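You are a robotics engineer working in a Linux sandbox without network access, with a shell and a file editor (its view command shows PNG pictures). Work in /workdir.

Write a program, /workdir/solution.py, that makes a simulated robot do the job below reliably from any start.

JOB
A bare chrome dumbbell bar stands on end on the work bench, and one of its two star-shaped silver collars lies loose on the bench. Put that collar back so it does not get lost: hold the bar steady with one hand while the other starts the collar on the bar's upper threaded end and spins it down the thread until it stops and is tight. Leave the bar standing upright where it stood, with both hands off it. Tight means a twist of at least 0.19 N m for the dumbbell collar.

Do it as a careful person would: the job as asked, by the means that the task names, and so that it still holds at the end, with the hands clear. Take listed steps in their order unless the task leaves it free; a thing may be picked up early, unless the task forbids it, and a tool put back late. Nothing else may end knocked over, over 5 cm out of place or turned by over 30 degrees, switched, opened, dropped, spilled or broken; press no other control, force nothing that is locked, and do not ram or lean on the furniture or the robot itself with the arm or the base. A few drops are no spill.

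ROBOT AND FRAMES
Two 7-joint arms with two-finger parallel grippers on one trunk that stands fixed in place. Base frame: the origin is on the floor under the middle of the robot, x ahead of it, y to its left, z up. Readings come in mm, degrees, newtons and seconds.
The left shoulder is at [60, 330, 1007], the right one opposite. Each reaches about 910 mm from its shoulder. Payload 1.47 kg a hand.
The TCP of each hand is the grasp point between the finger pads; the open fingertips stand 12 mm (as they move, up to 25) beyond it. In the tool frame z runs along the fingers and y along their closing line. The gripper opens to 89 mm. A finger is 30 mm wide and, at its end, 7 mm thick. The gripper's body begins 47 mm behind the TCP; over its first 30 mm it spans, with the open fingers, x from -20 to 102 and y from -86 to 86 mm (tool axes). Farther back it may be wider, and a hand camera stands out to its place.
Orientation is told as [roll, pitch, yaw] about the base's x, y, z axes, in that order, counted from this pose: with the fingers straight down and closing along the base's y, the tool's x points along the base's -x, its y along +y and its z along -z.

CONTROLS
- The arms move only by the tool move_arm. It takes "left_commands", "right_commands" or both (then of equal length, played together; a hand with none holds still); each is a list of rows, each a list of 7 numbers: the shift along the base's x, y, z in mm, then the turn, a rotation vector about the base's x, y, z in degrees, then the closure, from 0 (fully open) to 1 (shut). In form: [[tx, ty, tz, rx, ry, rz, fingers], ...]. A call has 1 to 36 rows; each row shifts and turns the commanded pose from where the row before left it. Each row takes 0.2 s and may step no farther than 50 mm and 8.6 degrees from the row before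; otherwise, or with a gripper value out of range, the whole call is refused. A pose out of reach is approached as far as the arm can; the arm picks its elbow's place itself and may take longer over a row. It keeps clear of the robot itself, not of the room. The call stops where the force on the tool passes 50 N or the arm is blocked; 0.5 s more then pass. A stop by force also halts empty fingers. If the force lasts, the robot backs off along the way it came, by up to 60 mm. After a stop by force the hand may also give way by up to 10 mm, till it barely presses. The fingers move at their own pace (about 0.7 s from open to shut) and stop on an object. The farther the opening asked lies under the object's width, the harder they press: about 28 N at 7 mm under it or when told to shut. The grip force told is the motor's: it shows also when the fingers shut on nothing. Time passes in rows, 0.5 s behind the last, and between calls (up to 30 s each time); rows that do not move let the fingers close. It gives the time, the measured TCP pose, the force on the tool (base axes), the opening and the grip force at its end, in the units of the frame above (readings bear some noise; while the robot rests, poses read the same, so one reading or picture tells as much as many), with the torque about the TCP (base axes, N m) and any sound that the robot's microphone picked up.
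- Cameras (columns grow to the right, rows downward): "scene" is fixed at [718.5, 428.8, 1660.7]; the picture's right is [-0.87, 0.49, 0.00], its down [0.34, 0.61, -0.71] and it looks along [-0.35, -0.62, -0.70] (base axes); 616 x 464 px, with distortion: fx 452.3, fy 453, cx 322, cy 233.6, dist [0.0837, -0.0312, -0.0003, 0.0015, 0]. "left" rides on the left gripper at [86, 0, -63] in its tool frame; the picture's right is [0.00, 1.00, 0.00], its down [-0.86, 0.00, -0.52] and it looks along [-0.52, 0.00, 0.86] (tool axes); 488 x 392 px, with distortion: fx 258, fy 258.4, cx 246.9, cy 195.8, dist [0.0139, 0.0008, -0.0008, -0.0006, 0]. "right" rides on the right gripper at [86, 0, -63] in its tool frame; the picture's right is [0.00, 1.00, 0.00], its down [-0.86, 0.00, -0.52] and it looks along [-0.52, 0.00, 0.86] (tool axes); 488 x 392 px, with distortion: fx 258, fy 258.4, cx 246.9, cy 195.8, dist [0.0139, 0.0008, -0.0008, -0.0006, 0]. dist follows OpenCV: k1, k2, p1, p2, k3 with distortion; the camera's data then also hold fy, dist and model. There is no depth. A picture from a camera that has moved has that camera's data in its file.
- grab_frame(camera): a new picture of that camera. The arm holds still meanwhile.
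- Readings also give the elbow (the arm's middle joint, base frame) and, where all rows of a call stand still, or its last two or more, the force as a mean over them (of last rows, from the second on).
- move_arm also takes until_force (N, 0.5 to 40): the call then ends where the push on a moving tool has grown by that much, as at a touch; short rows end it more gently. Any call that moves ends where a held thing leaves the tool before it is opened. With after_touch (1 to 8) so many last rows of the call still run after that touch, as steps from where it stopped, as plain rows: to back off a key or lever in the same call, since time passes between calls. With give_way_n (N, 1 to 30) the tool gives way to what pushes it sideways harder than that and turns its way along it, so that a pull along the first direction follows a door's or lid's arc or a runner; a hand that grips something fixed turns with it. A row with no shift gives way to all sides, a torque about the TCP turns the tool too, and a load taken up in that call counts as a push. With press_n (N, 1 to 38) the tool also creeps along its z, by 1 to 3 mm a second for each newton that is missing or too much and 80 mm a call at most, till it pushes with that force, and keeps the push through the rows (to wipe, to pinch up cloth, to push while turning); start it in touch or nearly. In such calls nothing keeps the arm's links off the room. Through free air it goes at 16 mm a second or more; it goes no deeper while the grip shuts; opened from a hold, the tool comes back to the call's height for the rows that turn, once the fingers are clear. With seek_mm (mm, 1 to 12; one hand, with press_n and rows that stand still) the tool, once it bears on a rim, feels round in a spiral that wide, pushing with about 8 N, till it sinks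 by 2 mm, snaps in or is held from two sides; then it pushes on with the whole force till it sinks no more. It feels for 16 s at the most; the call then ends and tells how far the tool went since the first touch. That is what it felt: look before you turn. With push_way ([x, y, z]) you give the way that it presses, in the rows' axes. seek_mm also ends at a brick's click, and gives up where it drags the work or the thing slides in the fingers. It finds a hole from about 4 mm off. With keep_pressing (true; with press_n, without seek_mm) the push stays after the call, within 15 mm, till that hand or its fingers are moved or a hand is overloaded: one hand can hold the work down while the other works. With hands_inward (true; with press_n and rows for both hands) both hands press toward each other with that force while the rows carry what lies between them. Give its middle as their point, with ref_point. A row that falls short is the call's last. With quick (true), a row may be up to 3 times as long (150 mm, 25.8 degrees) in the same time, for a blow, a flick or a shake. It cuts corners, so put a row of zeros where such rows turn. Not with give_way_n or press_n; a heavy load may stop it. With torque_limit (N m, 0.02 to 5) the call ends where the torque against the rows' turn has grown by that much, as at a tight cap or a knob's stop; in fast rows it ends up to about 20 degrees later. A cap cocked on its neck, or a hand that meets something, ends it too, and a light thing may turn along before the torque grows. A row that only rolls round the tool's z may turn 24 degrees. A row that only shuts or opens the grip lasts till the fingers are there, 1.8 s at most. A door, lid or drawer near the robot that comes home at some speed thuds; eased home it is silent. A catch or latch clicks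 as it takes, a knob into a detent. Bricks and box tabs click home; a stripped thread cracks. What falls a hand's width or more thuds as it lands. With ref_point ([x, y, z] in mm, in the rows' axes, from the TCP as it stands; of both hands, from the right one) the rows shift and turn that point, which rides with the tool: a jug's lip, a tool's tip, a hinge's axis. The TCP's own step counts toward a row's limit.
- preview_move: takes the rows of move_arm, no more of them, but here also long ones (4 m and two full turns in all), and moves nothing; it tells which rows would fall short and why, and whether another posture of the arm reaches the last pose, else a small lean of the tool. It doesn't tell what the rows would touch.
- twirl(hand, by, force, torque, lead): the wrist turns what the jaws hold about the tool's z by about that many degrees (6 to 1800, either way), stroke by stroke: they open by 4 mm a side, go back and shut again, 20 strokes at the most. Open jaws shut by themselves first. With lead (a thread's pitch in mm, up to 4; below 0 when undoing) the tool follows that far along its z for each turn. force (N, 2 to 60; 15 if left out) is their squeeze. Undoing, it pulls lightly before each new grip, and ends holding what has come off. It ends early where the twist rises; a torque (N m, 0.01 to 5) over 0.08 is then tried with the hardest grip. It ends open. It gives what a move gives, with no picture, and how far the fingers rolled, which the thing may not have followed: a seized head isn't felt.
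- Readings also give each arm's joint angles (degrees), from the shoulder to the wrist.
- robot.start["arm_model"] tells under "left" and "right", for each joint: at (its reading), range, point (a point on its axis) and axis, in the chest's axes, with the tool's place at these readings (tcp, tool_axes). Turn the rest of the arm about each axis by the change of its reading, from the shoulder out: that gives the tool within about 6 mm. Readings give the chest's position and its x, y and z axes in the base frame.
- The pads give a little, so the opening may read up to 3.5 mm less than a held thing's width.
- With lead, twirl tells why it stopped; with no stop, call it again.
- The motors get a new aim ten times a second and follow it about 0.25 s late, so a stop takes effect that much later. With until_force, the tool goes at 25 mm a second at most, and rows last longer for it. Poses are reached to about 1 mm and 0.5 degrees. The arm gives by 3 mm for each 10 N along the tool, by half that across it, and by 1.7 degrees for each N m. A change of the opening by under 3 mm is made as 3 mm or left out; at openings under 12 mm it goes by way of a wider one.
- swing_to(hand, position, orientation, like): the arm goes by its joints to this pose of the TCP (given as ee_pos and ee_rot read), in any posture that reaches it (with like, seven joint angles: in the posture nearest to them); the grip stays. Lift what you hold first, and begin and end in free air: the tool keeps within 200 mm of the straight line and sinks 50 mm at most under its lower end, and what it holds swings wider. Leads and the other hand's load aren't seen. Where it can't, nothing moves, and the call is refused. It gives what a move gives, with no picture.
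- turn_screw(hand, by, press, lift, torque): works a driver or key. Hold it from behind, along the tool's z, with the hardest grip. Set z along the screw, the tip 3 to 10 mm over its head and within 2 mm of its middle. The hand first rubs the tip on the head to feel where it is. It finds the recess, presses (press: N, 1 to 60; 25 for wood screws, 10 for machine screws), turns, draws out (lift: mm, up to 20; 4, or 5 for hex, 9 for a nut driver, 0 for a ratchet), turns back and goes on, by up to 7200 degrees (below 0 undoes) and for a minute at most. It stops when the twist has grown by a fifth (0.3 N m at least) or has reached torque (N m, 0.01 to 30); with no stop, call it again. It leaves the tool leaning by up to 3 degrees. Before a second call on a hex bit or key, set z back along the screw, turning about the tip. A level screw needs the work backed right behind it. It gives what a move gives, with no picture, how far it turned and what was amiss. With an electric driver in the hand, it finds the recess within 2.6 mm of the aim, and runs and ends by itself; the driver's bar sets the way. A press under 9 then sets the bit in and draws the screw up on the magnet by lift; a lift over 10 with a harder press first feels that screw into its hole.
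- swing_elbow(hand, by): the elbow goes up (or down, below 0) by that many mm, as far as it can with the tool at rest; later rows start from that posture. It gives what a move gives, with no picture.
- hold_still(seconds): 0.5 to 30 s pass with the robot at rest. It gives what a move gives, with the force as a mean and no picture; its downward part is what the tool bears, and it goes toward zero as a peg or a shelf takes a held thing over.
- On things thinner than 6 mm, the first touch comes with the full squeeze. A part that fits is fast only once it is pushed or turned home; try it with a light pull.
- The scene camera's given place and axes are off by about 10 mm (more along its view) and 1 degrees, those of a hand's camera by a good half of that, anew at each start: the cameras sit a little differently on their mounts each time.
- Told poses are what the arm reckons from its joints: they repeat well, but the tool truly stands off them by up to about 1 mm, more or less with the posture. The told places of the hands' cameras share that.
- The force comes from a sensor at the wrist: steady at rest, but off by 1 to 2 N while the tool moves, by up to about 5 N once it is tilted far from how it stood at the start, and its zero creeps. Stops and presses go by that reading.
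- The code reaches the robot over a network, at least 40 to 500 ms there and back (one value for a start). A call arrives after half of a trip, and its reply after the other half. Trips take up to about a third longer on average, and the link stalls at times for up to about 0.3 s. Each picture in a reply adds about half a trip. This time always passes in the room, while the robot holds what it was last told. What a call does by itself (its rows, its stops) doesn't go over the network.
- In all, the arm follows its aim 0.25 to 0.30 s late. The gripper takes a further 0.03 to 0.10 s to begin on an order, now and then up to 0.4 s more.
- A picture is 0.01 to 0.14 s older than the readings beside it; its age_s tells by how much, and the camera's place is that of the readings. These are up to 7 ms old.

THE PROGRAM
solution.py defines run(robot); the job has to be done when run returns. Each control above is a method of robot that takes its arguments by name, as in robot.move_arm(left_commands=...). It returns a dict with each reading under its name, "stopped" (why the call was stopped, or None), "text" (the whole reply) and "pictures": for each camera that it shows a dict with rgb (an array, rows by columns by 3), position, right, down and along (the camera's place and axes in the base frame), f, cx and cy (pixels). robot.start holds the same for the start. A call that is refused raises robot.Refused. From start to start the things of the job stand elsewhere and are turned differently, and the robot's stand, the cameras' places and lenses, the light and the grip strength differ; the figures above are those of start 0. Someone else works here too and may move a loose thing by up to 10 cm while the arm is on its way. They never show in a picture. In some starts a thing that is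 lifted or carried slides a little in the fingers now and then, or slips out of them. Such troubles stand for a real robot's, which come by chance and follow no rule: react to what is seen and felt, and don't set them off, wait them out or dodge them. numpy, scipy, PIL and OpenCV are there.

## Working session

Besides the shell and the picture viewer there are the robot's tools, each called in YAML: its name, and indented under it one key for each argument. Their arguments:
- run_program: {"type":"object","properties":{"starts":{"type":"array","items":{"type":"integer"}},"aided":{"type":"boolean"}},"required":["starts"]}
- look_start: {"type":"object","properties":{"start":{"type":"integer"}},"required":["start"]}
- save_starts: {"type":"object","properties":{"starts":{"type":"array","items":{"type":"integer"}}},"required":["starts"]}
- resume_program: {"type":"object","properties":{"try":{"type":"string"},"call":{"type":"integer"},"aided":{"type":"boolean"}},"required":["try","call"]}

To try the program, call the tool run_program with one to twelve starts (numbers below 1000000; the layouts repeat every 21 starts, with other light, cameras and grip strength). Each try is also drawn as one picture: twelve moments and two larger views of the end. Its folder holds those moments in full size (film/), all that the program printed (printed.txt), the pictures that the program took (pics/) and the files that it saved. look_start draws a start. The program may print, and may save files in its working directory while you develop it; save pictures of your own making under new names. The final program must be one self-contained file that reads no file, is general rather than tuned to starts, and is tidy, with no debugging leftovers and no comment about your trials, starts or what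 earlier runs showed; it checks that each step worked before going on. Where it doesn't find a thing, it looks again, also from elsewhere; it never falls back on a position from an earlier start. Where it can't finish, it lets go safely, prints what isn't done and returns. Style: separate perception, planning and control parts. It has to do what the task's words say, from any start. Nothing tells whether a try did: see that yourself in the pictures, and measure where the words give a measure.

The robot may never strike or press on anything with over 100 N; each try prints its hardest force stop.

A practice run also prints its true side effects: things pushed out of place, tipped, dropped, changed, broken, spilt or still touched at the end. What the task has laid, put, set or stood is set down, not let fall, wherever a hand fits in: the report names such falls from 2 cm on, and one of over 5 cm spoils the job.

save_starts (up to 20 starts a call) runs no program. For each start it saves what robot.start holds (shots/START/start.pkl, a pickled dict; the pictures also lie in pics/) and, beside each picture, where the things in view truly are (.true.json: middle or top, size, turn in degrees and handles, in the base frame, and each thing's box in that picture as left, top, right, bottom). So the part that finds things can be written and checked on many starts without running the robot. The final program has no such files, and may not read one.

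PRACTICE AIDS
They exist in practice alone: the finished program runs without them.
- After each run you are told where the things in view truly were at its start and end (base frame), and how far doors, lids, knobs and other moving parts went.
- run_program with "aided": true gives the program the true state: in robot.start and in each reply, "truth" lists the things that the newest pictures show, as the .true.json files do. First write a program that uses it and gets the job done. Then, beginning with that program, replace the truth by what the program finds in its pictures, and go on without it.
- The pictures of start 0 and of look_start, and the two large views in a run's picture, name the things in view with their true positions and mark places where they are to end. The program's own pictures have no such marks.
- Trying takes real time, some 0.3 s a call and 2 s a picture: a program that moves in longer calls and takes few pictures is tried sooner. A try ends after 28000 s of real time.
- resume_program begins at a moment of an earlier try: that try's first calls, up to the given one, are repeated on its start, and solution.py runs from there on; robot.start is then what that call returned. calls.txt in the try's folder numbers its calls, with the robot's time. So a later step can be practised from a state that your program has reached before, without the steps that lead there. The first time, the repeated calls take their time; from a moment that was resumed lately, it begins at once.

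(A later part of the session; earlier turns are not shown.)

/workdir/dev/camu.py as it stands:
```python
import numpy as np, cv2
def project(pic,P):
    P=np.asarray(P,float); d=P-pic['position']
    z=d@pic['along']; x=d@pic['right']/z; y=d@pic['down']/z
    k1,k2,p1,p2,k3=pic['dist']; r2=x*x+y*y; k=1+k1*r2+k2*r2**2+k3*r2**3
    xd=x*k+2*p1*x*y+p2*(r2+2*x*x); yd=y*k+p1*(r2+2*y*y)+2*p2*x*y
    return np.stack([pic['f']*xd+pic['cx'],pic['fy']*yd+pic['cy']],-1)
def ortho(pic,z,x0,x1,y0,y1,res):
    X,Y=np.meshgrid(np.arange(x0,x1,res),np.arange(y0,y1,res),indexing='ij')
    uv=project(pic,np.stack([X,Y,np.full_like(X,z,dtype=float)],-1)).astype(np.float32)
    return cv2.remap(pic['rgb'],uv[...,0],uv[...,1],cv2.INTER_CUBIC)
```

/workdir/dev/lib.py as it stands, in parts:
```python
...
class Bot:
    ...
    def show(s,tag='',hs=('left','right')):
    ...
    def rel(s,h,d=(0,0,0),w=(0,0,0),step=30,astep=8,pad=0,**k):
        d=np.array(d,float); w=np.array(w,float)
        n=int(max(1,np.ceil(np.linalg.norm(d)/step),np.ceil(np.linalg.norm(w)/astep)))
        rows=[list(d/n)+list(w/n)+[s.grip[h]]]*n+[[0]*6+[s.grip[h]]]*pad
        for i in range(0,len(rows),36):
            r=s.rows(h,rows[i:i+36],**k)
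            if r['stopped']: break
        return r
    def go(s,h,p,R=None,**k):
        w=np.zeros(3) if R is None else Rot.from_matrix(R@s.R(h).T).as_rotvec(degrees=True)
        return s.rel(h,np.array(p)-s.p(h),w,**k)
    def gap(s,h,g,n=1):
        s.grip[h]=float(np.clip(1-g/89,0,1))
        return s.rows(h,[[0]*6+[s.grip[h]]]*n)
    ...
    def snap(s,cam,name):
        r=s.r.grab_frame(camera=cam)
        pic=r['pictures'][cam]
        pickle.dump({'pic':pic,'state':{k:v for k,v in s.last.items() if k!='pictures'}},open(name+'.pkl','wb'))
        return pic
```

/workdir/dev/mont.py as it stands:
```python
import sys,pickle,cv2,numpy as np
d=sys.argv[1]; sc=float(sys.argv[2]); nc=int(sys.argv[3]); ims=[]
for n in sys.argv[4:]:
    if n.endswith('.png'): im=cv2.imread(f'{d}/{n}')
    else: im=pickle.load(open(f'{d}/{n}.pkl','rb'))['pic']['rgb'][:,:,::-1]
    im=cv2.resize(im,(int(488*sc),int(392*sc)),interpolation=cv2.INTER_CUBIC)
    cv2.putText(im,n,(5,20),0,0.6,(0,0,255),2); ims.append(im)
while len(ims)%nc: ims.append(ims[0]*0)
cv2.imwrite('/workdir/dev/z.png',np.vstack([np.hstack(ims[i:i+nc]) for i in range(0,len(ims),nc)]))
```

run_program:
  starts: [9]
  aided: true

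```text
start 9: the program ran to its end; ended at 53 s after 25 calls; force stops 0; side effects: dumbbell low was pushed out of place; dumbbell low is still touched; picture: runs/012_start9/film.png
truly, at the start (base frame, mm): lower dumbbell middle [912.0, -58.0, 940.0], turned -11.0 degrees
truly, at the end (base frame, mm): lower dumbbell middle [594.0, 171.0, 938.0], turned -3.0 degrees; dumbbell collar middle [614.0, 187.0, 831.0], turned -3.0 degrees; dumbbell collar middle [720.0, 100.0, 769.0], turned 0.0 degrees; backup disc case lid middle [880.0, 160.0, 770.0], turned to -0.0 degrees (shut 0.0, open 170.0); backup disc case middle [886.0, 160.0, 764.0], turned -90.0 degrees; mix disc case lid middle [882.0, 340.0, 770.0], turned to -0.0 degrees (shut 0.0, open 170.0); mix disc middle [880.0, 340.0, 765.0], turned -90.0 degrees; mix disc case middle [888.0, 340.0, 764.0], turned -90.0 degrees
truly, parts that move: backup disc case lid turns from 0 (shut) to 170 (open) degrees: -0 at the start, -0 to -0 on the way, -0 at the end; desk fan speed dial turns from 0 (shut) to 120 (open) degrees: 0 at the start, 0 to 0 on the way, 0 at the end; desk fan vanes turns from 0 (shut) to 180 (open) degrees: -0 at the start, -0 to -0 on the way, -0 at the end; kitchen scale tare button slides from 0 (shut) to 2 (open) mm: -0 at the start, -0 to -0 on the way, -0 at the end; mix disc case lid turns from 0 (shut) to 170 (open) degrees: -0 at the start, -0 to -0 on the way, -0 at the end
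 -67.0, 970.0], -10.0, 15), ('lar', [772.0, -55.0, 864.0], -10.0, 15), ('lar', [720.0, 100.0, 769.0], 0.0, 0)]
slide      t=28.7 r p=[681.2, -61.2, 1038.1] rot=[0.1, -70.2, 28.4] F=[-1.3, -0.7, -15.2] T=[0.07, -0.19, -0.06] gap=23.1 g=28.1 q=[130.4, -61.6, -92.4, 111.0, -134.3, 29.4, -101.3]
    truth [('ell', [671.0, -67.0, 1034.0], -12.0, 15), ('lar', [695.0, -54.0, 928.0], -12.0, 15), ('lar', [720.0, 100.0, 769.0], 0.0, 0)]
slide      t=32.1 r p=[605.3, -60.8, 1106.0] rot=[-0.3, -70.0, 32.2] F=[-1.4, -0.3, -15.4] T=[0.05, -0.19, -0.13] gap=23.1 g=27.9 q=[116.2, -51.8, -79.4, 121.9, -120.5, 26.2, -104.5]
    truth [('ell', [595.0, -67.0, 1102.0], -9.0, 15), ('lar', [619.0, -53.0, 996.0], -9.0, 15), ('lar', [720.0, 100.0, 769.0], 0.0, 0)]
slide      t=35.8 r p=[606.1, 24.8, 1184.8] rot=[-0.5, -70.1, 36.3] F=[-1.3, -0.7, -16.4] T=[0.13, -0.29, -0.13] gap=23.1 g=27.9 q=[130.7, -44.4, -80.6, 108.3, -102.5, 27.1, -116.0]
    truth [('ell', [596.0, 18.0, 1181.0], -5.0, 15), ('lar', [619.0, 34.0, 1075.0], -5.0, 15), ('lar', [720.0, 100.0, 769.0], 0.0, 0)]
slide      t=39.6 r p=[606.3, 111.2, 1262.8] rot=[0.0, -69.9, 39.7] F=[-2.0, -0.3, -16.0] T=[0.08, -0.24, -0.2] gap=23.1 g=28.3 q=[152.3, -43.3, -85.5, 89.2, -88.5, 34.3, -131.0]
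    truth [('ell', [597.0, 104.0, 1259.0], -2.0, 15), ('lar', [618.0, 121.0, 1153.0], -2.0, 15)]
slide      t=42.9 r p=[605.7, 180.1, 1325.7] rot=[-0.6, -70.1, 43.9] F=[-1.5, -0.2, -15.9] T=[0.1, -0.21, -0.18] gap=23.8 g=27.9 q=[175.5, -46.2, -90.8, 66.1, -82.9, 42.7, -144.9]
    ['right hand out of reach, approached as far as the arm can: row 13 (row 13: joint 1 at its end (1 is at the shoulder); short by 5.0 mm and 0.0 degrees)']
    truth [('ell', [597.0, 172.0, 1322.0], 2.0, 15), ('lar', [618.0, 191.0, 1216.0], 2.0, 15)]
set        t=46.7 r p=[605.1, 181.3, 947.4] rot=[-1.6, -71.2, 44.6] F=[-4.9, -4.8, 20.8] T=[-0.33, -0.07, -0.22] gap=23.1 g=27.6 q=[167.7, -65.8, -107.7, 96.0, -150.5, 31.3, -85.6]
    truth [('ell', [596.0, 173.0, 938.0], -2.0, 13), ('lar', [720.0, 100.0, 769.0], 0.0, 0)]
open       t=49.9 r p=[604.6, 180.5, 949.8] rot=[-2.5, -70.5, 45.6] F=[-3.5, -1.8, 1.9] T=[-0.03, -0.09, -0.21] gap=29.7 g=0.0 q=[167.8, -64.7, -108.0, 96.1, -148.7, 30.9, -86.5]
    truth [('ell', [594.0, 171.0, 938.0], -3.0, 14), ('lar', [720.0, 100.0, 769.0], 0.0, 0)]
hold       t=52.5 r p=[604.6, 180.6, 949.7] rot=[-2.5, -70.5, 45.6] F=[-3.5, -1.9, 1.8] T=[-0.02, -0.1, -0.2] gap=29.7 g=0.1 q=[167.8, -64.7, -108.0, 96.1, -148.7, 30.9, -86.6]
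```

```bash
cd /workdir; d=$(ls -d runs/* | tail -1); echo $d; cat $d/printed.txt | cut -c1-300; python3 dev/mont.py $d 1.0 4 r0 r1 r2 r3 r4 s0 s1
```

```text
runs/012_start9
r          t=2.0 r p=[449.7, -299.5, 1149.6] rot=[0.0, -30.1, 20.1] F=[-1.0, -0.3, 0.4] T=[0.02, -0.11, -0.02] gap=88.8 g=0.1 q=[68.3, -58.7, -38.3, 128.5, -42.2, 73.1, -161.2]
    truth [('ell', [912.0, -58.0, 940.0], -11.0, 0)]
r          t=5.0 r p=[676.8, -143.5, 1060.0] rot=[-0.2, -39.7, 20.3] F=[-1.2, 0.1, 0.3] T=[-0.03, -0.11, -0.08] gap=88.8 g=0.0 q=[126.3, -29.2, -99.8, 106.8, -49.6, 33.5, -151.6]
    truth [('ell', [912.0, -58.0, 940.0], -11.0, 0), ('lar', [720.0, 100.0, 769.0], 0.0, 0)]
r2         t=8.1 r p=[799.2, -99.1, 920.4] rot=[1.1, -70.2, 19.0] F=[-1.3, -0.4, 0.1] T=[0.0, -0.06, -0.06] gap=88.8 g=0.1 q=[152.4, -62.1, -120.8, 84.1, -153.0, 20.0, -74.7]
r2         t=9.7 r p=[865.0, -74.8, 920.2] rot=[-0.4, -69.7, 20.3] F=[-1.5, -0.3, -0.3] T=[0.01, -0.11, -0.1] gap=88.8 g=0.1 q=[168.4, -71.1, -130.4, 56.7, -133.7, 10.3, -92.5]
r2         t=12.0 r p=[905.7, -58.4, 919.8] rot=[0.0, -70.2, 20.0] F=[-1.6, 0.0, -0.4] T=[0.02, -0.12, -0.13] gap=88.8 g=0.0 q=[175.5, -91.8, -101.1, 35.7, -122.1, 15.8, -137.3]
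r34        t=14.5 r p=[906.3, -59.6, 919.3] rot=[0.1, -70.3, 20.0] F=[-1.5, -0.4, 0.0] T=[0.0, -0.07, -0.07] gap=33.7 g=0.1 q=[175.5, -91.9, -101.1, 35.4, -122.0, 15.6, -137.4]
r0         t=15.6 r p=[906.4, -60.0, 919.3] rot=[0.1, -70.2, 19.9] F=[-1.7, -0.7, 0.1] T=[-0.01, -0.05, -0.12] gap=24.1 g=27.7 q=[175.5, -91.9, -101.1, 35.4, -122.1, 15.6, -137.3]
unload     t=18.8 r p=[906.0, -59.6, 919.5] rot=[0.1, -69.7, 19.9] F=[-1.1, -0.7, -13.8] T=[-0.1, -0.04, -0.08] gap=24.1 g=27.7 q=[175.1, -91.6, -101.2, 36.4, -121.7, 16.3, -137.5]
slide      t=22.1 r p=[830.9, -60.0, 923.2] rot=[-0.7, -70.4, 23.3] F=[-0.8, -0.1, -12.7] T=[0.01, -0.12, -0.09] gap=24.1 g=27.0 q=[154.5, -82.3, -103.8, 73.3, -144.3, 23.9, -108.3]
    truth [('ell', [834.0, -59.0, 940.0], -10.0, 6), ('lar', [720.0, 100.0, 769.0], 0.0, 0)]
slide      t=25.4 r p=[756.6, -62.0, 971.0] rot=[-0.2, -70.4, 25.7] F=[-1.3, -0.4, -15.8] T=[0.07, -0.2, -0.09] gap=23.8 g=27.9 q=[141.8, -72.8, -100.2, 95.6, -143.4, 28.9, -102.4]
    truth [('ell', [746.0, -67.0, 970.0], -10.0, 15), ('lar', [772.0, -55.0, 864.0], -10.0, 15), ('lar', [720.0, 100.0, 769.0], 0.0, 0)]
slide      t=28.7 r p=[681.2, -61.2, 1038.1] rot=[0.1, -70.2, 28.4] F=[-1.3, -0.7, -15.2] T=[0.07, -0.19, -0.06] gap=23.1 g=28.1 q=[130.4, -61.6, -92.4, 111.0, -134.3, 29.4, -101.3]
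    truth [('ell', [671.0, -67.0, 1034.0], -12.0, 15), ('lar', [695.0, -54.0, 928.0], -12.0, 15), ('lar', [720.0, 100.0, 769.0], 0.0, 0)]
slide      t=32.1 r p=[605.3, -60.8, 1106.0] rot=[-0.3, -70.0, 32.2] F=[-1.4, -0.3, -15.4] T=[0.05, -0.19, -0.13] gap=23.1 g=27.9 q=[116.2, -51.8, -79.4, 121.9, -120.5, 26.2, -104.5]
    truth [('ell', [595.0, -67.0, 1102.0], -9.0, 15), ('lar', [619.0, -53.0, 996.0], -9.0, 15), ('lar', [720.0, 100.0, 769.0], 0.0, 0)]
slide      t=35.8 r p=[606.1, 24.8, 1184.8] rot=[-0.5, -70.1, 36.3] F=[-1.3, -0.7, -16.4] T=[0.13, -0.29, -0.13] gap=23.1 g=27.9 q=[130.7, -44.4, -80.6, 108.3, -102.5, 27.1, -116.0]
    truth [('ell', [596.0, 18.0, 1181.0], -5.0, 15), ('lar', [619.0, 34.0, 1075.0], -5.0, 15), ('lar', [720.0, 100.0, 769.0], 0.0, 0)]
slide      t=39.6 r p=[606.3, 111.2, 1262.8] rot=[0.0, -69.9, 39.7] F=[-2.0, -0.3, -16.0] T=[0.08, -0.24, -0.2] gap=23.1 g=28.3 q=[152.3, -43.3, -85.5, 89.2, -88.5, 34.3, -131.0]
    truth [('ell', [597.0, 104.0, 1259.0], -2.0, 15), ('lar', [618.0, 121.0, 1153.0], -2.0, 15)]
slide      t=42.9 r p=[605.7, 180.1, 1325.7] rot=[-0.6, -70.1, 43.9] F=[-1.5, -0.2, -15.9] T=[0.1, -0.21, -0.18] gap=23.8 g=27.9 q=[175.5, -46.2, -90.8, 66.1, -82.9, 42.7, -144.9]
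    ['right hand out of reach, approached as far as the arm can: row 13 (row 13: joint 1 at its end (1 is at the shoulder); short by 5.0 mm and 0.0 degrees)']
    truth [('ell', [597.0, 172.0, 1322.0], 2.0, 15), ('lar', [618.0, 191.0, 1216.0], 2.0, 15)]
set        t=46.7 r p=[605.1, 181.3, 947.4] rot=[-1.6, -71.2, 44.6] F=[-4.9, -4.8, 20.8] T=[-0.33, -0.07, -0.22] gap=23.1 g=27.6 q=[167.7, -65.8, -107.7, 96.0, -150.5, 31.3, -85.6]
    truth [('ell', [596.0, 173.0, 938.0], -2.0, 13), ('lar', [720.0, 100.0, 769.0], 0.0, 0)]
open       t=49.9 r p=[604.6, 180.5, 949.8] rot=[-2.5, -70.5, 45.6] F=[-3.5, -1.8, 1.9] T=[-0.03, -0.09, -0.21] gap=29.7 g=0.0 q=[167.8, -64.7, -108.0, 96.1, -148.7, 30.9, -86.5]
    truth [('ell', [594.0, 171.0, 938.0], -3.0, 14), ('lar', [720.0, 100.0, 769.0], 0.0, 0)]
hold       t=52.5 r p=[604.6, 180.6, 949.7] rot=[-2.5, -70.5, 45.6] F=[-3.5, -1.9, 1.8] T=[-0.02, -0.1, -0.2] gap=29.7 g=0.1 q=[167.8, -64.7, -108.0, 96.1, -148.7, 30.9, -86.6]
```

View /workdir/dev/z.png

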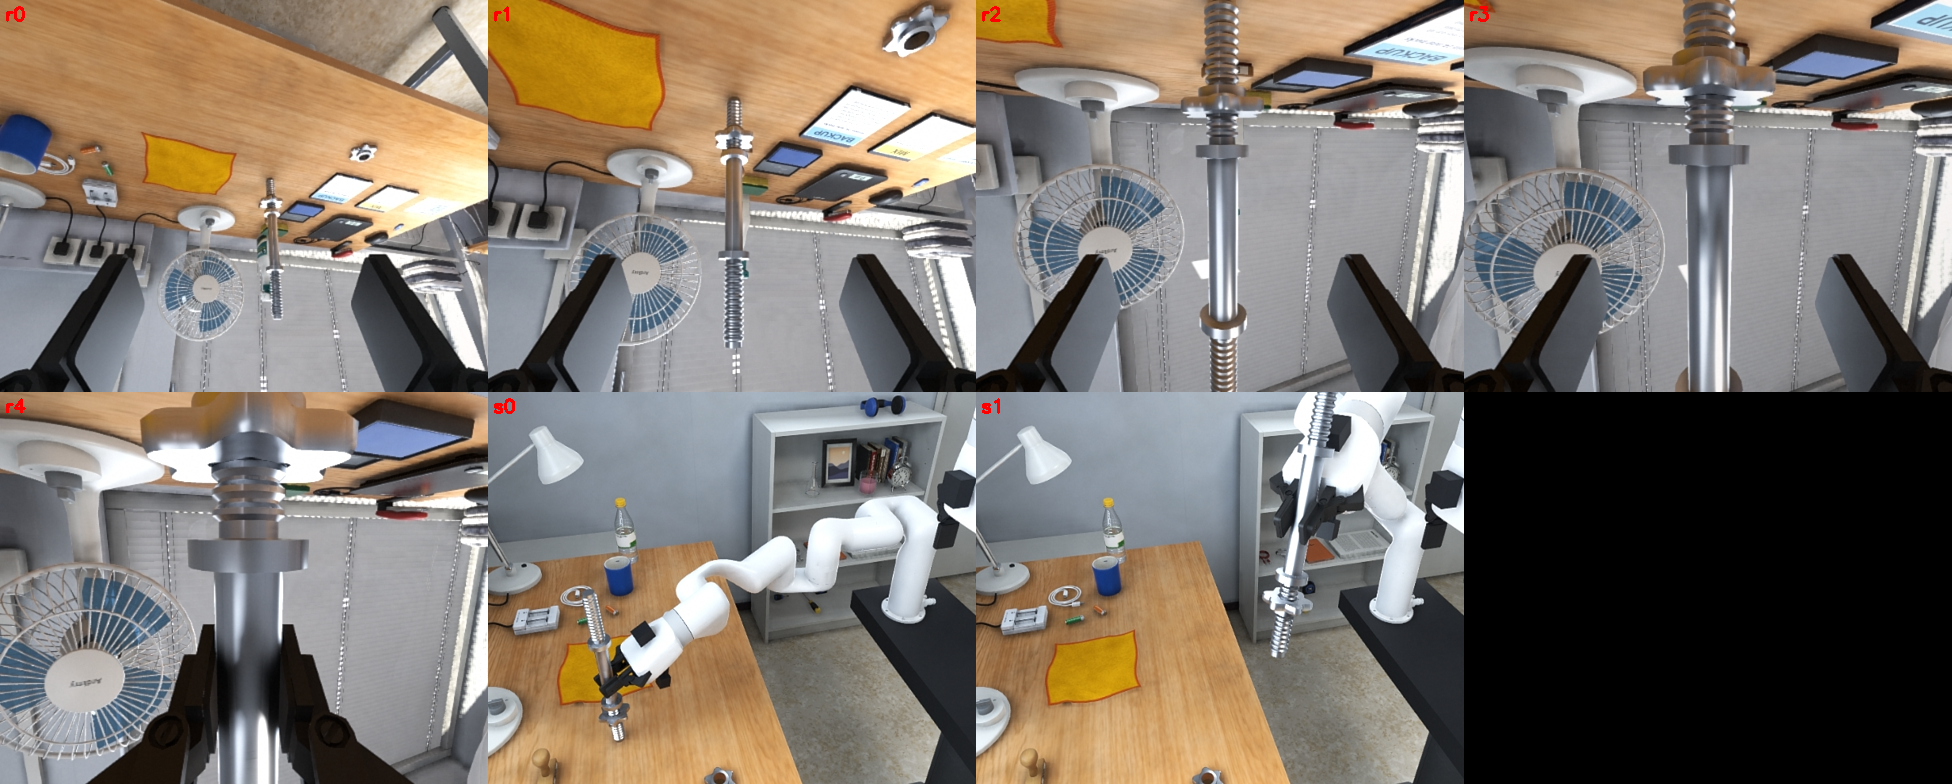

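```bash
cd /workdir; tail -12 runs/006_start19/calls.txt | head -6; cat > solution.py <<'EOF'
import sys
sys.path.insert(0,'/workdir/dev')
from lib import *
def slide(b,d,press,n=28,turn=0):
    z0=b.p('right')[2]
    rows=[[0,0,0,0,0,0,1]]*8+[[d[0]/n,d[1]/n,0,0,0,turn/n,1]]*n
    b.rows('right',rows,press_n=press,push_way=[0,0,1]); b.show('slide',('right',))
    b.rel('right',[0,0,-3-(b.p('right')[2]-z0)],step=1,until_force=press-2); b.show('set',('right',))
    b.gap('right',29,3); b.show('open',('right',))
    p=b.p('right'); b.go('right',[p[0],p[1],z0]); b.gap('right',0); b.show('grip',('right',))
def run(robot):
    b=Bot(robot); b.grip={'left':1,'right':1.}
    L=('left',); Rr=('right',)
    b.gap('right',30,3)
    b.rel('right',[0,0,25]); b.show('up',Rr)
    b.rel('right',[0,0,15],step=0.7,until_force=2); b.show('flange',Rr)
    b.gap('right',0); b.show('grip',Rr)
    b.snap('scene','s0')
    slide(b,[140,-140],13)
    slide(b,[-100,-100],13)
    slide(b,[100,100],13.5)
    slide(b,[-100,-100],12)
    b.snap('scene','s1')
EOF
```

```text
29 42.4 s move_arm
30 44.6 s move_arm
31 46.1 s move_arm
32 47.6 s move_arm
33 48.9 s move_arm
34 50.0 s move_arm
```

resume_program:
  try: "006_start19"
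  call: 34
  aided: true

```text
start 19: the program ran to its end; ended at 114 s after 26 calls; force stops 0; side effects: dumbbell low was pushed out of place; dumbbell low is still touched; dumbbell low collar a is still touched; picture: runs/013_start19/film.png
truly, at the start (base frame, mm): lower dumbbell middle [554.0, 69.0, 940.0], turned 155.0 degrees
truly, at the end (base frame, mm): lower dumbbell middle [582.0, -183.0, 939.0], turned 149.0 degrees; dumbbell collar middle [521.0, 219.0, 1150.0], turned 0.0 degrees; dumbbell collar middle [595.0, -170.0, 831.0], turned 149.0 degrees; duster middle [894.0, -235.0, 761.0], its own corners [[783.0, -355.0, 761.0], [999.0, -349.0, 763.0], [996.0, -131.0, 764.0], [781.0, -135.0, 762.0]], 100% lying open
truly, parts that move: backup disc case lid turns from 0 (shut) to 170 (open) degrees: -0 at the start, -0 to -0 on the way, -0 at the end
], 154.0, 0), ('lar', [521.0, 219.0, 1150.0], 0.0, 0)]
grip       t=86.5 r p=[592.5, -172.4, 989.8] rot=[-128.7, -89.9, 173.7] F=[0.1, -0.7, 0.1] T=[0.0, -0.06, -0.02] gap=23.7 g=25.3 q=[27.4, 39.8, -35.3, 128.5, -42.0, -93.0, -152.8]
slide      t=94.4 r p=[693.4, -72.1, 990.6] rot=[-12.0, -89.8, 57.1] F=[-0.9, -0.6, -12.7] T=[-0.16, 0.07, -0.04] gap=23.2 g=24.8 q=[28.7, 48.9, -27.8, 103.0, -34.3, -75.2, -145.6]
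    truth [('ell', [692.0, -73.0, 940.0], 150.0, 4), ('lar', [521.0, 219.0, 1150.0], 0.0, 0)]
set        t=95.9 r p=[693.5, -72.2, 990.6] rot=[-7.2, -89.8, 52.3] F=[-1.2, -0.5, -4.7] T=[-0.18, 0.2, -0.03] gap=23.2 g=24.8 q=[28.7, 49.0, -27.8, 102.9, -34.3, -75.2, -145.5]
open       t=97.7 r p=[693.6, -72.1, 990.6] rot=[-6.0, -89.8, 51.0] F=[-0.1, 0.2, -0.1] T=[0.0, -0.05, -0.01] gap=28.8 g=0.1 q=[28.7, 49.0, -27.8, 102.9, -34.3, -75.1, -145.5]
    truth [('ell', [680.0, -86.0, 940.0], 150.0, 2), ('lar', [521.0, 219.0, 1150.0], 0.0, 0)]
grip       t=99.7 r p=[693.5, -72.0, 987.5] rot=[155.9, -90.0, -110.9] F=[-0.3, -0.1, 1.8] T=[0.08, -0.08, -0.01] gap=22.8 g=24.8 q=[28.5, 49.7, -27.5, 102.6, -33.8, -75.7, -145.8]
    truth [('ell', [687.0, -79.0, 940.0], 150.0, 1), ('lar', [521.0, 219.0, 1150.0], 0.0, 0)]
slide      t=107.6 r p=[593.2, -172.7, 988.5] rot=[173.7, -89.7, -128.8] F=[0.5, 0.9, -12.1] T=[0.2, -0.25, -0.04] gap=22.8 g=24.6 q=[26.9, 40.1, -34.7, 128.5, -41.9, -93.2, -153.0]
    truth [('ell', [590.0, -175.0, 940.0], 150.0, 6), ('lar', [521.0, 219.0, 1150.0], 0.0, 0)]
set        t=109.3 r p=[593.4, -172.4, 988.7] rot=[150.7, -89.8, -105.8] F=[-0.1, 0.1, -6.3] T=[0.02, -0.1, -0.01] gap=22.8 g=25.3 q=[26.9, 40.0, -34.7, 128.3, -42.0, -93.0, -152.8]
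   STOPPED stopped in row 4 (right hand): the force on the tool changed by as much as was asked; the commanded pose now lies on the row's line, as far along as t
    truth [('ell', [591.0, -175.0, 940.0], 150.0, 6), ('lar', [521.0, 219.0, 1150.0], 0.0, 0)]
open       t=111.3 r p=[593.2, -172.7, 988.9] rot=[140.8, -89.9, -95.8] F=[-0.8, -0.7, 1.2] T=[-0.03, 0.02, 0.0] gap=28.4 g=0.1 q=[26.9, 40.0, -34.8, 128.3, -42.2, -92.9, -152.8]
    truth [('ell', [582.0, -183.0, 939.0], 150.0, 9), ('lar', [521.0, 219.0, 1150.0], 0.0, 0)]
grip       t=113.5 r p=[592.7, -172.1, 987.4] rot=[161.1, -89.6, -116.0] F=[-0.6, -0.1, 0.2] T=[0.1, -0.13, -0.06] gap=20.0 g=24.1 q=[26.8, 40.3, -34.5, 128.3, -41.8, -93.4, -153.0]
    truth [('ell', [582.0, -183.0, 939.0], 149.0, 9), ('lar', [521.0, 219.0, 1150.0], 0.0, 0)]
```

```bash
cd /workdir; d=$(ls -d runs/* | tail -1); echo $d; cat $d/printed.txt | sed "s/, ('lar', .521[^)]*)//" | cut -c1-200
```

```text
runs/013_start19
up         t=52.5 r p=[554.0, 69.0, 980.1] rot=[62.7, -90.0, -17.7] F=[-0.4, 0.1, 0.2] T=[-0.02, -0.02, -0.03] gap=30.0 g=0.0 q=[52.8, 39.2, -21.8, 125.7, -9.4, -75.2, -163.7]
    truth [('ell', [554.0, 69.0, 940.0], 155.0, 0)]
flange     t=57.9 r p=[554.1, 68.9, 994.2] rot=[121.5, -90.0, -76.6] F=[0.3, -0.1, -1.0] T=[-0.03, -0.04, 0.0] gap=30.0 g=0.1 q=[53.1, 36.9, -22.3, 126.4, -10.1, -73.7, -163.7]
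   STOPPED stopped in row 22 (right hand): the force on the tool changed by as much as was asked; the commanded pose now lies on the row's line, as far along as 
grip       t=59.0 r p=[553.8, 68.9, 993.3] rot=[153.4, -90.0, -108.7] F=[-0.3, -0.2, 0.1] T=[-0.04, -0.07, -0.04] gap=23.7 g=25.1 q=[53.2, 37.0, -22.3, 126.4, -10.0, -73.8, -163.8]
slide      t=67.2 r p=[693.8, -71.8, 993.3] rot=[55.8, -89.7, -10.8] F=[-0.8, 0.4, -13.4] T=[0.03, 0.04, -0.07] gap=23.7 g=25.2 q=[29.0, 48.7, -28.3, 103.0, -34.2, -75.0, -144.8]
    truth [('ell', [694.0, -71.0, 940.0], 154.0, 1)]
set        t=68.5 r p=[693.7, -71.7, 993.3] rot=[55.3, -89.7, -10.3] F=[-1.0, 0.0, -7.8] T=[-0.05, 0.14, 0.0] gap=23.7 g=25.8 q=[29.0, 48.8, -28.3, 102.9, -34.2, -75.1, -144.8]
    truth [('ell', [694.0, -71.0, 940.0], 155.0, 1)]
open       t=70.4 r p=[693.8, -71.6, 993.3] rot=[77.8, -89.7, -32.8] F=[-0.5, 0.4, -2.6] T=[0.06, -0.06, 0.01] gap=28.8 g=0.1 q=[28.9, 48.9, -28.2, 102.8, -34.2, -75.1, -144.8]
    truth [('ell', [695.0, -73.0, 940.0], 155.0, 1)]
grip       t=72.5 r p=[693.5, -71.7, 993.1] rot=[59.4, -89.7, -14.3] F=[-1.2, 0.2, 0.1] T=[-0.01, 0.0, -0.04] gap=23.7 g=25.1 q=[29.0, 48.9, -28.3, 102.8, -34.2, -75.1, -144.8]
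    truth [('ell', [693.0, -72.0, 940.0], 155.0, 0)]
slide      t=80.4 r p=[593.6, -172.6, 993.4] rot=[-171.4, -89.8, -143.7] F=[0.2, 0.5, -11.9] T=[0.05, -0.08, -0.04] gap=23.2 g=24.4 q=[27.5, 39.4, -35.5, 128.5, -42.2, -92.7, -152.5]
    truth [('ell', [594.0, -172.0, 940.0], 154.0, 0)]
set        t=81.9 r p=[593.5, -172.1, 993.4] rot=[-139.8, -89.9, -175.2] F=[0.2, 0.2, -1.8] T=[-0.04, 0.01, -0.04] gap=23.2 g=24.4 q=[27.5, 39.4, -35.5, 128.5, -42.2, -92.6, -152.5]
open       t=84.5 r p=[593.7, -172.1, 993.5] rot=[-134.9, -89.9, 179.8] F=[-0.3, 0.0, 0.0] T=[-0.02, -0.03, -0.02] gap=29.3 g=0.0 q=[27.5, 39.3, -35.5, 128.4, -42.3, -92.5, -152.5]
    truth [('ell', [594.0, -171.0, 940.0], 154.0, 0)]
grip       t=86.5 r p=[592.5, -172.4, 989.8] rot=[-128.7, -89.9, 173.7] F=[0.1, -0.7, 0.1] T=[0.0, -0.06, -0.02] gap=23.7 g=25.3 q=[27.4, 39.8, -35.3, 128.5, -42.0, -93.0, -152.8]
slide      t=94.4 r p=[693.4, -72.1, 990.6] rot=[-12.0, -89.8, 57.1] F=[-0.9, -0.6, -12.7] T=[-0.16, 0.07, -0.04] gap=23.2 g=24.8 q=[28.7, 48.9, -27.8, 103.0, -34.3, -75.2, -145.6]
    truth [('ell', [692.0, -73.0, 940.0], 150.0, 4)]
set        t=95.9 r p=[693.5, -72.2, 990.6] rot=[-7.2, -89.8, 52.3] F=[-1.2, -0.5, -4.7] T=[-0.18, 0.2, -0.03] gap=23.2 g=24.8 q=[28.7, 49.0, -27.8, 102.9, -34.3, -75.2, -145.5]
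open       t=97.7 r p=[693.6, -72.1, 990.6] rot=[-6.0, -89.8, 51.0] F=[-0.1, 0.2, -0.1] T=[0.0, -0.05, -0.01] gap=28.8 g=0.1 q=[28.7, 49.0, -27.8, 102.9, -34.3, -75.1, -145.5]
    truth [('ell', [680.0, -86.0, 940.0], 150.0, 2)]
grip       t=99.7 r p=[693.5, -72.0, 987.5] rot=[155.9, -90.0, -110.9] F=[-0.3, -0.1, 1.8] T=[0.08, -0.08, -0.01] gap=22.8 g=24.8 q=[28.5, 49.7, -27.5, 102.6, -33.8, -75.7, -145.8]
    truth [('ell', [687.0, -79.0, 940.0], 150.0, 1)]
slide      t=107.6 r p=[593.2, -172.7, 988.5] rot=[173.7, -89.7, -128.8] F=[0.5, 0.9, -12.1] T=[0.2, -0.25, -0.04] gap=22.8 g=24.6 q=[26.9, 40.1, -34.7, 128.5, -41.9, -93.2, -153.0]
    truth [('ell', [590.0, -175.0, 940.0], 150.0, 6)]
set        t=109.3 r p=[593.4, -172.4, 988.7] rot=[150.7, -89.8, -105.8] F=[-0.1, 0.1, -6.3] T=[0.02, -0.1, -0.01] gap=22.8 g=25.3 q=[26.9, 40.0, -34.7, 128.3, -42.0, -93.0, -152.8]
   STOPPED stopped in row 4 (right hand): the force on the tool changed by as much as was asked; the commanded pose now lies on the row's line, as far along as t
    truth [('ell', [591.0, -175.0, 940.0], 150.0, 6)]
open       t=111.3 r p=[593.2, -172.7, 988.9] rot=[140.8, -89.9, -95.8] F=[-0.8, -0.7, 1.2] T=[-0.03, 0.02, 0.0] gap=28.4 g=0.1 q=[26.9, 40.0, -34.8, 128.3, -42.2, -92.9, -152.8]
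    truth [('ell', [582.0, -183.0, 939.0], 150.0, 9)]
grip       t=113.5 r p=[592.7, -172.1, 987.4] rot=[161.1, -89.6, -116.0] F=[-0.6, -0.1, 0.2] T=[0.1, -0.13, -0.06] gap=20.0 g=24.1 q=[26.8, 40.3, -34.5, 128.3, -41.8, -93.4, -153.0]
    truth [('ell', [582.0, -183.0, 939.0], 149.0, 9)]
```

```bash
cd /workdir && ls && ls dev runs && cat dev/kin.py dev/camu.py dev/lib.py dev/mont.py
```

```text
dev
pics
runs
shots
solution.py
start0
dev:
__pycache__
camu.py
hleft.png
hright.png
kin.py
lib.py
m1.py
mont.py
sc0.png
sc1.png
z.png
z2.png

runs:
003_start19
004_start19
005_start19
006_start19
007_start19
008_start19
009_start19
010_start19
011_start19
012_start9
013_start19
import numpy as np, pickle
from scipy.spatial.transform import Rotation as Rot
R0=np.diag([-1.,1.,-1.])
def rpy2R(r): return Rot.from_euler('xyz',r,degrees=True).as_matrix()@R0
def R2rpy(R): return Rot.from_matrix(R@R0).as_euler('xyz',degrees=True)
def rod(a,t):
    K=np.array([[0,-a[2],a[1]],[a[2],0,-a[0]],[-a[1],a[0],0]])
    return np.eye(3)+np.sin(t)*K+(1-np.cos(t))*K@K
class Kin:
    def __init__(s,start,hand):
        m=start['arm_model'][hand]; c=np.array(start['chest position'])
        s.at=np.array(m['at']); s.rng=np.array(m['range']); s.pt=np.array(m['point'])+c
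        s.ax=np.array(m['axis']); s.ax/=np.linalg.norm(s.ax,axis=1)[:,None]
        s.tcp=np.array(m['tcp'])+c; s.R=np.array(m['tool_axes']).T
    def fk(s,q):
        R=np.eye(3); t=np.zeros(3); P=[];A=[]
        for i in range(7):
            P.append(R@s.pt[i]+t); A.append(R@s.ax[i])
            r=rod(s.ax[i],np.radians(q[i]-s.at[i]))
            t=t+R@(s.pt[i]-r@s.pt[i]); R=R@r
        return R@s.tcp+t,R@s.R,np.array(P),np.array(A)
    def ik(s,p,R,q0,it=80,margin=4):
        q=np.array(q0,float)
        for k in range(it):
            x,Rx,P,A=s.fk(q)
            e=np.r_[p-x,200*Rot.from_matrix(R@Rx.T).as_rotvec()]
            if np.linalg.norm(e)<0.05: break
            J=np.vstack([np.cross(A,x-P).T,200*A.T])
            n=np.linalg.norm(e); 
            if n>80: e=e*80/n
            dq=J.T@np.linalg.solve(J@J.T+100*np.eye(6),e)
            q=np.clip(q+np.degrees(dq),s.rng[:,0]+margin,s.rng[:,1]-margin)
        return q,np.linalg.norm(e)
import numpy as np, cv2
def project(pic,P):
    P=np.asarray(P,float); d=P-pic['position']
    z=d@pic['along']; x=d@pic['right']/z; y=d@pic['down']/z
    k1,k2,p1,p2,k3=pic['dist']; r2=x*x+y*y; k=1+k1*r2+k2*r2**2+k3*r2**3
    xd=x*k+2*p1*x*y+p2*(r2+2*x*x); yd=y*k+p1*(r2+2*y*y)+2*p2*x*y
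    return np.stack([pic['f']*xd+pic['cx'],pic['fy']*yd+pic['cy']],-1)
def ortho(pic,z,x0,x1,y0,y1,res):
    X,Y=np.meshgrid(np.arange(x0,x1,res),np.arange(y0,y1,res),indexing='ij')
    uv=project(pic,np.stack([X,Y,np.full_like(X,z,dtype=float)],-1)).astype(np.float32)
    return cv2.remap(pic['rgb'],uv[...,0],uv[...,1],cv2.INTER_CUBIC)
import numpy as np, pickle, sys
sys.path.insert(0,'/workdir/dev')
from kin import *
from camu import *
np.set_printoptions(precision=2,suppress=True,linewidth=200)
def frame(z,y):
    z=np.array(z,float); z/=np.linalg.norm(z); y=np.array(y,float); y-=z*(y@z); y/=np.linalg.norm(y)
    return np.column_stack([np.cross(y,z),y,z])
def Rz(d): return Rot.from_euler('z',d,degrees=True).as_matrix()
def Ry(d): return Rot.from_euler('y',d,degrees=True).as_matrix()
class Bot:
    def __init__(s,robot):
        s.r=robot; s.last=robot.start; s.n=0
        s.grip={h:0. for h in ('left','right')}
        s.kin={h:Kin(pickle.load(open('/workdir/shots/0/start.pkl','rb')),h) for h in ('left','right')}
    def p(s,h): return np.array(s.last[h+'_ee_pos'])
    def R(s,h): return rpy2R(s.last[h+'_ee_rot'])
    def q(s,h): return np.array(s.last[h+'_joint angles'])
    def F(s,h): return np.array(s.last[h+'_ft_force'])
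    def T(s,h): return np.array(s.last[h+'_ft_torque'])
    def show(s,tag='',hs=('left','right')):
        r=s.last
        for h in hs:
            print(f"{tag:10s} t={r['t']} {h[0]} p={r[h+'_ee_pos']} rot={r[h+'_ee_rot']} F={r[h+'_ft_force']} T={r[h+'_ft_torque']} gap={r[h+'_finger_gap']} g={r[h+'_grasp_force']} q={r[h+'_joint angles']}")
        if r.get('stopped'): print('   STOPPED',r['stopped'][:150])
        ex=[l for l in r['text'].split('\n') if not l.startswith(('left_','right_','t:','chest','left joints','right joints','stopped in'))]
        if ex: print('   ',ex)
        if 'truth' in r:
            tr=[(t['name'][-3:],t['centre'],t['yaw'],t['tilt']) for t in r['truth'] if 'dumbbell' in t['name'] and abs(t['centre'][2]-830)>3]
            if tr!=getattr(s,'tr',None): print('    truth',tr)
            s.tr=tr
    def call(s,name,**k):
        r=getattr(s.r,name)(**k)
        if 'left_ee_pos' in r: s.last=r
        return r
    def rows(s,h,rows,**k):
        return s.call('move_arm',**{h+'_commands':[[float(v) for v in r] for r in rows]},**k)
    def rel(s,h,d=(0,0,0),w=(0,0,0),step=30,astep=8,pad=0,**k):
        d=np.array(d,float); w=np.array(w,float)
        n=int(max(1,np.ceil(np.linalg.norm(d)/step),np.ceil(np.linalg.norm(w)/astep)))
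        rows=[list(d/n)+list(w/n)+[s.grip[h]]]*n+[[0]*6+[s.grip[h]]]*pad
        for i in range(0,len(rows),36):
            r=s.rows(h,rows[i:i+36],**k)
            if r['stopped']: break
        return r
    def go(s,h,p,R=None,**k):
        w=np.zeros(3) if R is None else Rot.from_matrix(R@s.R(h).T).as_rotvec(degrees=True)
        return s.rel(h,np.array(p)-s.p(h),w,**k)
    def gap(s,h,g,n=1):
        s.grip[h]=float(np.clip(1-g/89,0,1))
        return s.rows(h,[[0]*6+[s.grip[h]]]*n)
    def swing(s,h,p,R,like=None):
        k={} if like is None else {'like':[float(v) for v in like]}
        return s.call('swing_to',hand=h,position=[float(v) for v in p],orientation=[float(v) for v in R2rpy(R)],**k)
    def snap(s,cam,name):
        r=s.r.grab_frame(camera=cam)
        pic=r['pictures'][cam]
        pickle.dump({'pic':pic,'state':{k:v for k,v in s.last.items() if k!='pictures'}},open(name+'.pkl','wb'))
        return pic
import sys,pickle,cv2,numpy as np
d=sys.argv[1]; sc=float(sys.argv[2]); nc=int(sys.argv[3]); ims=[]
for n in sys.argv[4:]:
    if n.endswith('.png'): im=cv2.imread(f'{d}/{n}')
    else: im=pickle.load(open(f'{d}/{n}.pkl','rb'))['pic']['rgb'][:,:,::-1]
    im=cv2.resize(im,(int(488*sc),int(392*sc)),interpolation=cv2.INTER_CUBIC)
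    cv2.putText(im,n,(5,20),0,0.6,(0,0,255),2); ims.append(im)
while len(ims)%nc: ims.append(ims[0]*0)
cv2.imwrite('/workdir/dev/z.png',np.vstack([np.hstack(ims[i:i+nc]) for i in range(0,len(ims),nc)]))
```

```bash
cd /workdir && cat solution.py && ls shots/0 shots/0/pics && cat shots/0/pics/*left*.json | head -100
```

```text
import sys
sys.path.insert(0,'/workdir/dev')
from lib import *
def slide(b,d,press,n=28,turn=0):
    z0=b.p('right')[2]
    rows=[[0,0,0,0,0,0,1]]*8+[[d[0]/n,d[1]/n,0,0,0,turn/n,1]]*n
    b.rows('right',rows,press_n=press,push_way=[0,0,1]); b.show('slide',('right',))
    b.rel('right',[0,0,-3-(b.p('right')[2]-z0)],step=1,until_force=press-2); b.show('set',('right',))
    b.gap('right',29,3); b.show('open',('right',))
    p=b.p('right'); b.go('right',[p[0],p[1],z0]); b.gap('right',0); b.show('grip',('right',))
def run(robot):
    b=Bot(robot); b.grip={'left':1,'right':1.}
    L=('left',); Rr=('right',)
    b.gap('right',30,3)
    b.rel('right',[0,0,25]); b.show('up',Rr)
    b.rel('right',[0,0,15],step=0.7,until_force=2); b.show('flange',Rr)
    b.gap('right',0); b.show('grip',Rr)
    b.snap('scene','s0')
    slide(b,[140,-140],13)
    slide(b,[-100,-100],13)
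    slide(b,[100,100],13.5)
    slide(b,[-100,-100],12)
    b.snap('scene','s1')
shots/0:
pics
start.pkl

shots/0/pics:
000_left.json
000_left.png
000_left.true.json
000_right.json
000_right.png
000_right.true.json
000_scene.json
000_scene.png
000_scene.true.json
{"position": [229.9, 55.5, 1325.8], "right": [-0.0015, 1.0, -0.0001], "down": [0.8556, 0.0013, 0.5175], "along": [0.5175, 0.0008, -0.8556], "f": 258.0, "cx": 246.9, "cy": 195.8, "fy": 258.4, "dist": [0.0139, 0.0008, -0.0008, -0.0006, 0], "model": "radial", "age_s": 0.042}{"time_s": 0.0, "things": [{"name": "lower dumbbell", "centre": [540.0, -277.0, 940.0], "size": [42.0, 42.0, 360.0], "yaw": -178.0, "tilt": 0, "foot_top_z": [760.0, 1120.0], "box": [-2, 181, 116, 321]}]}
```

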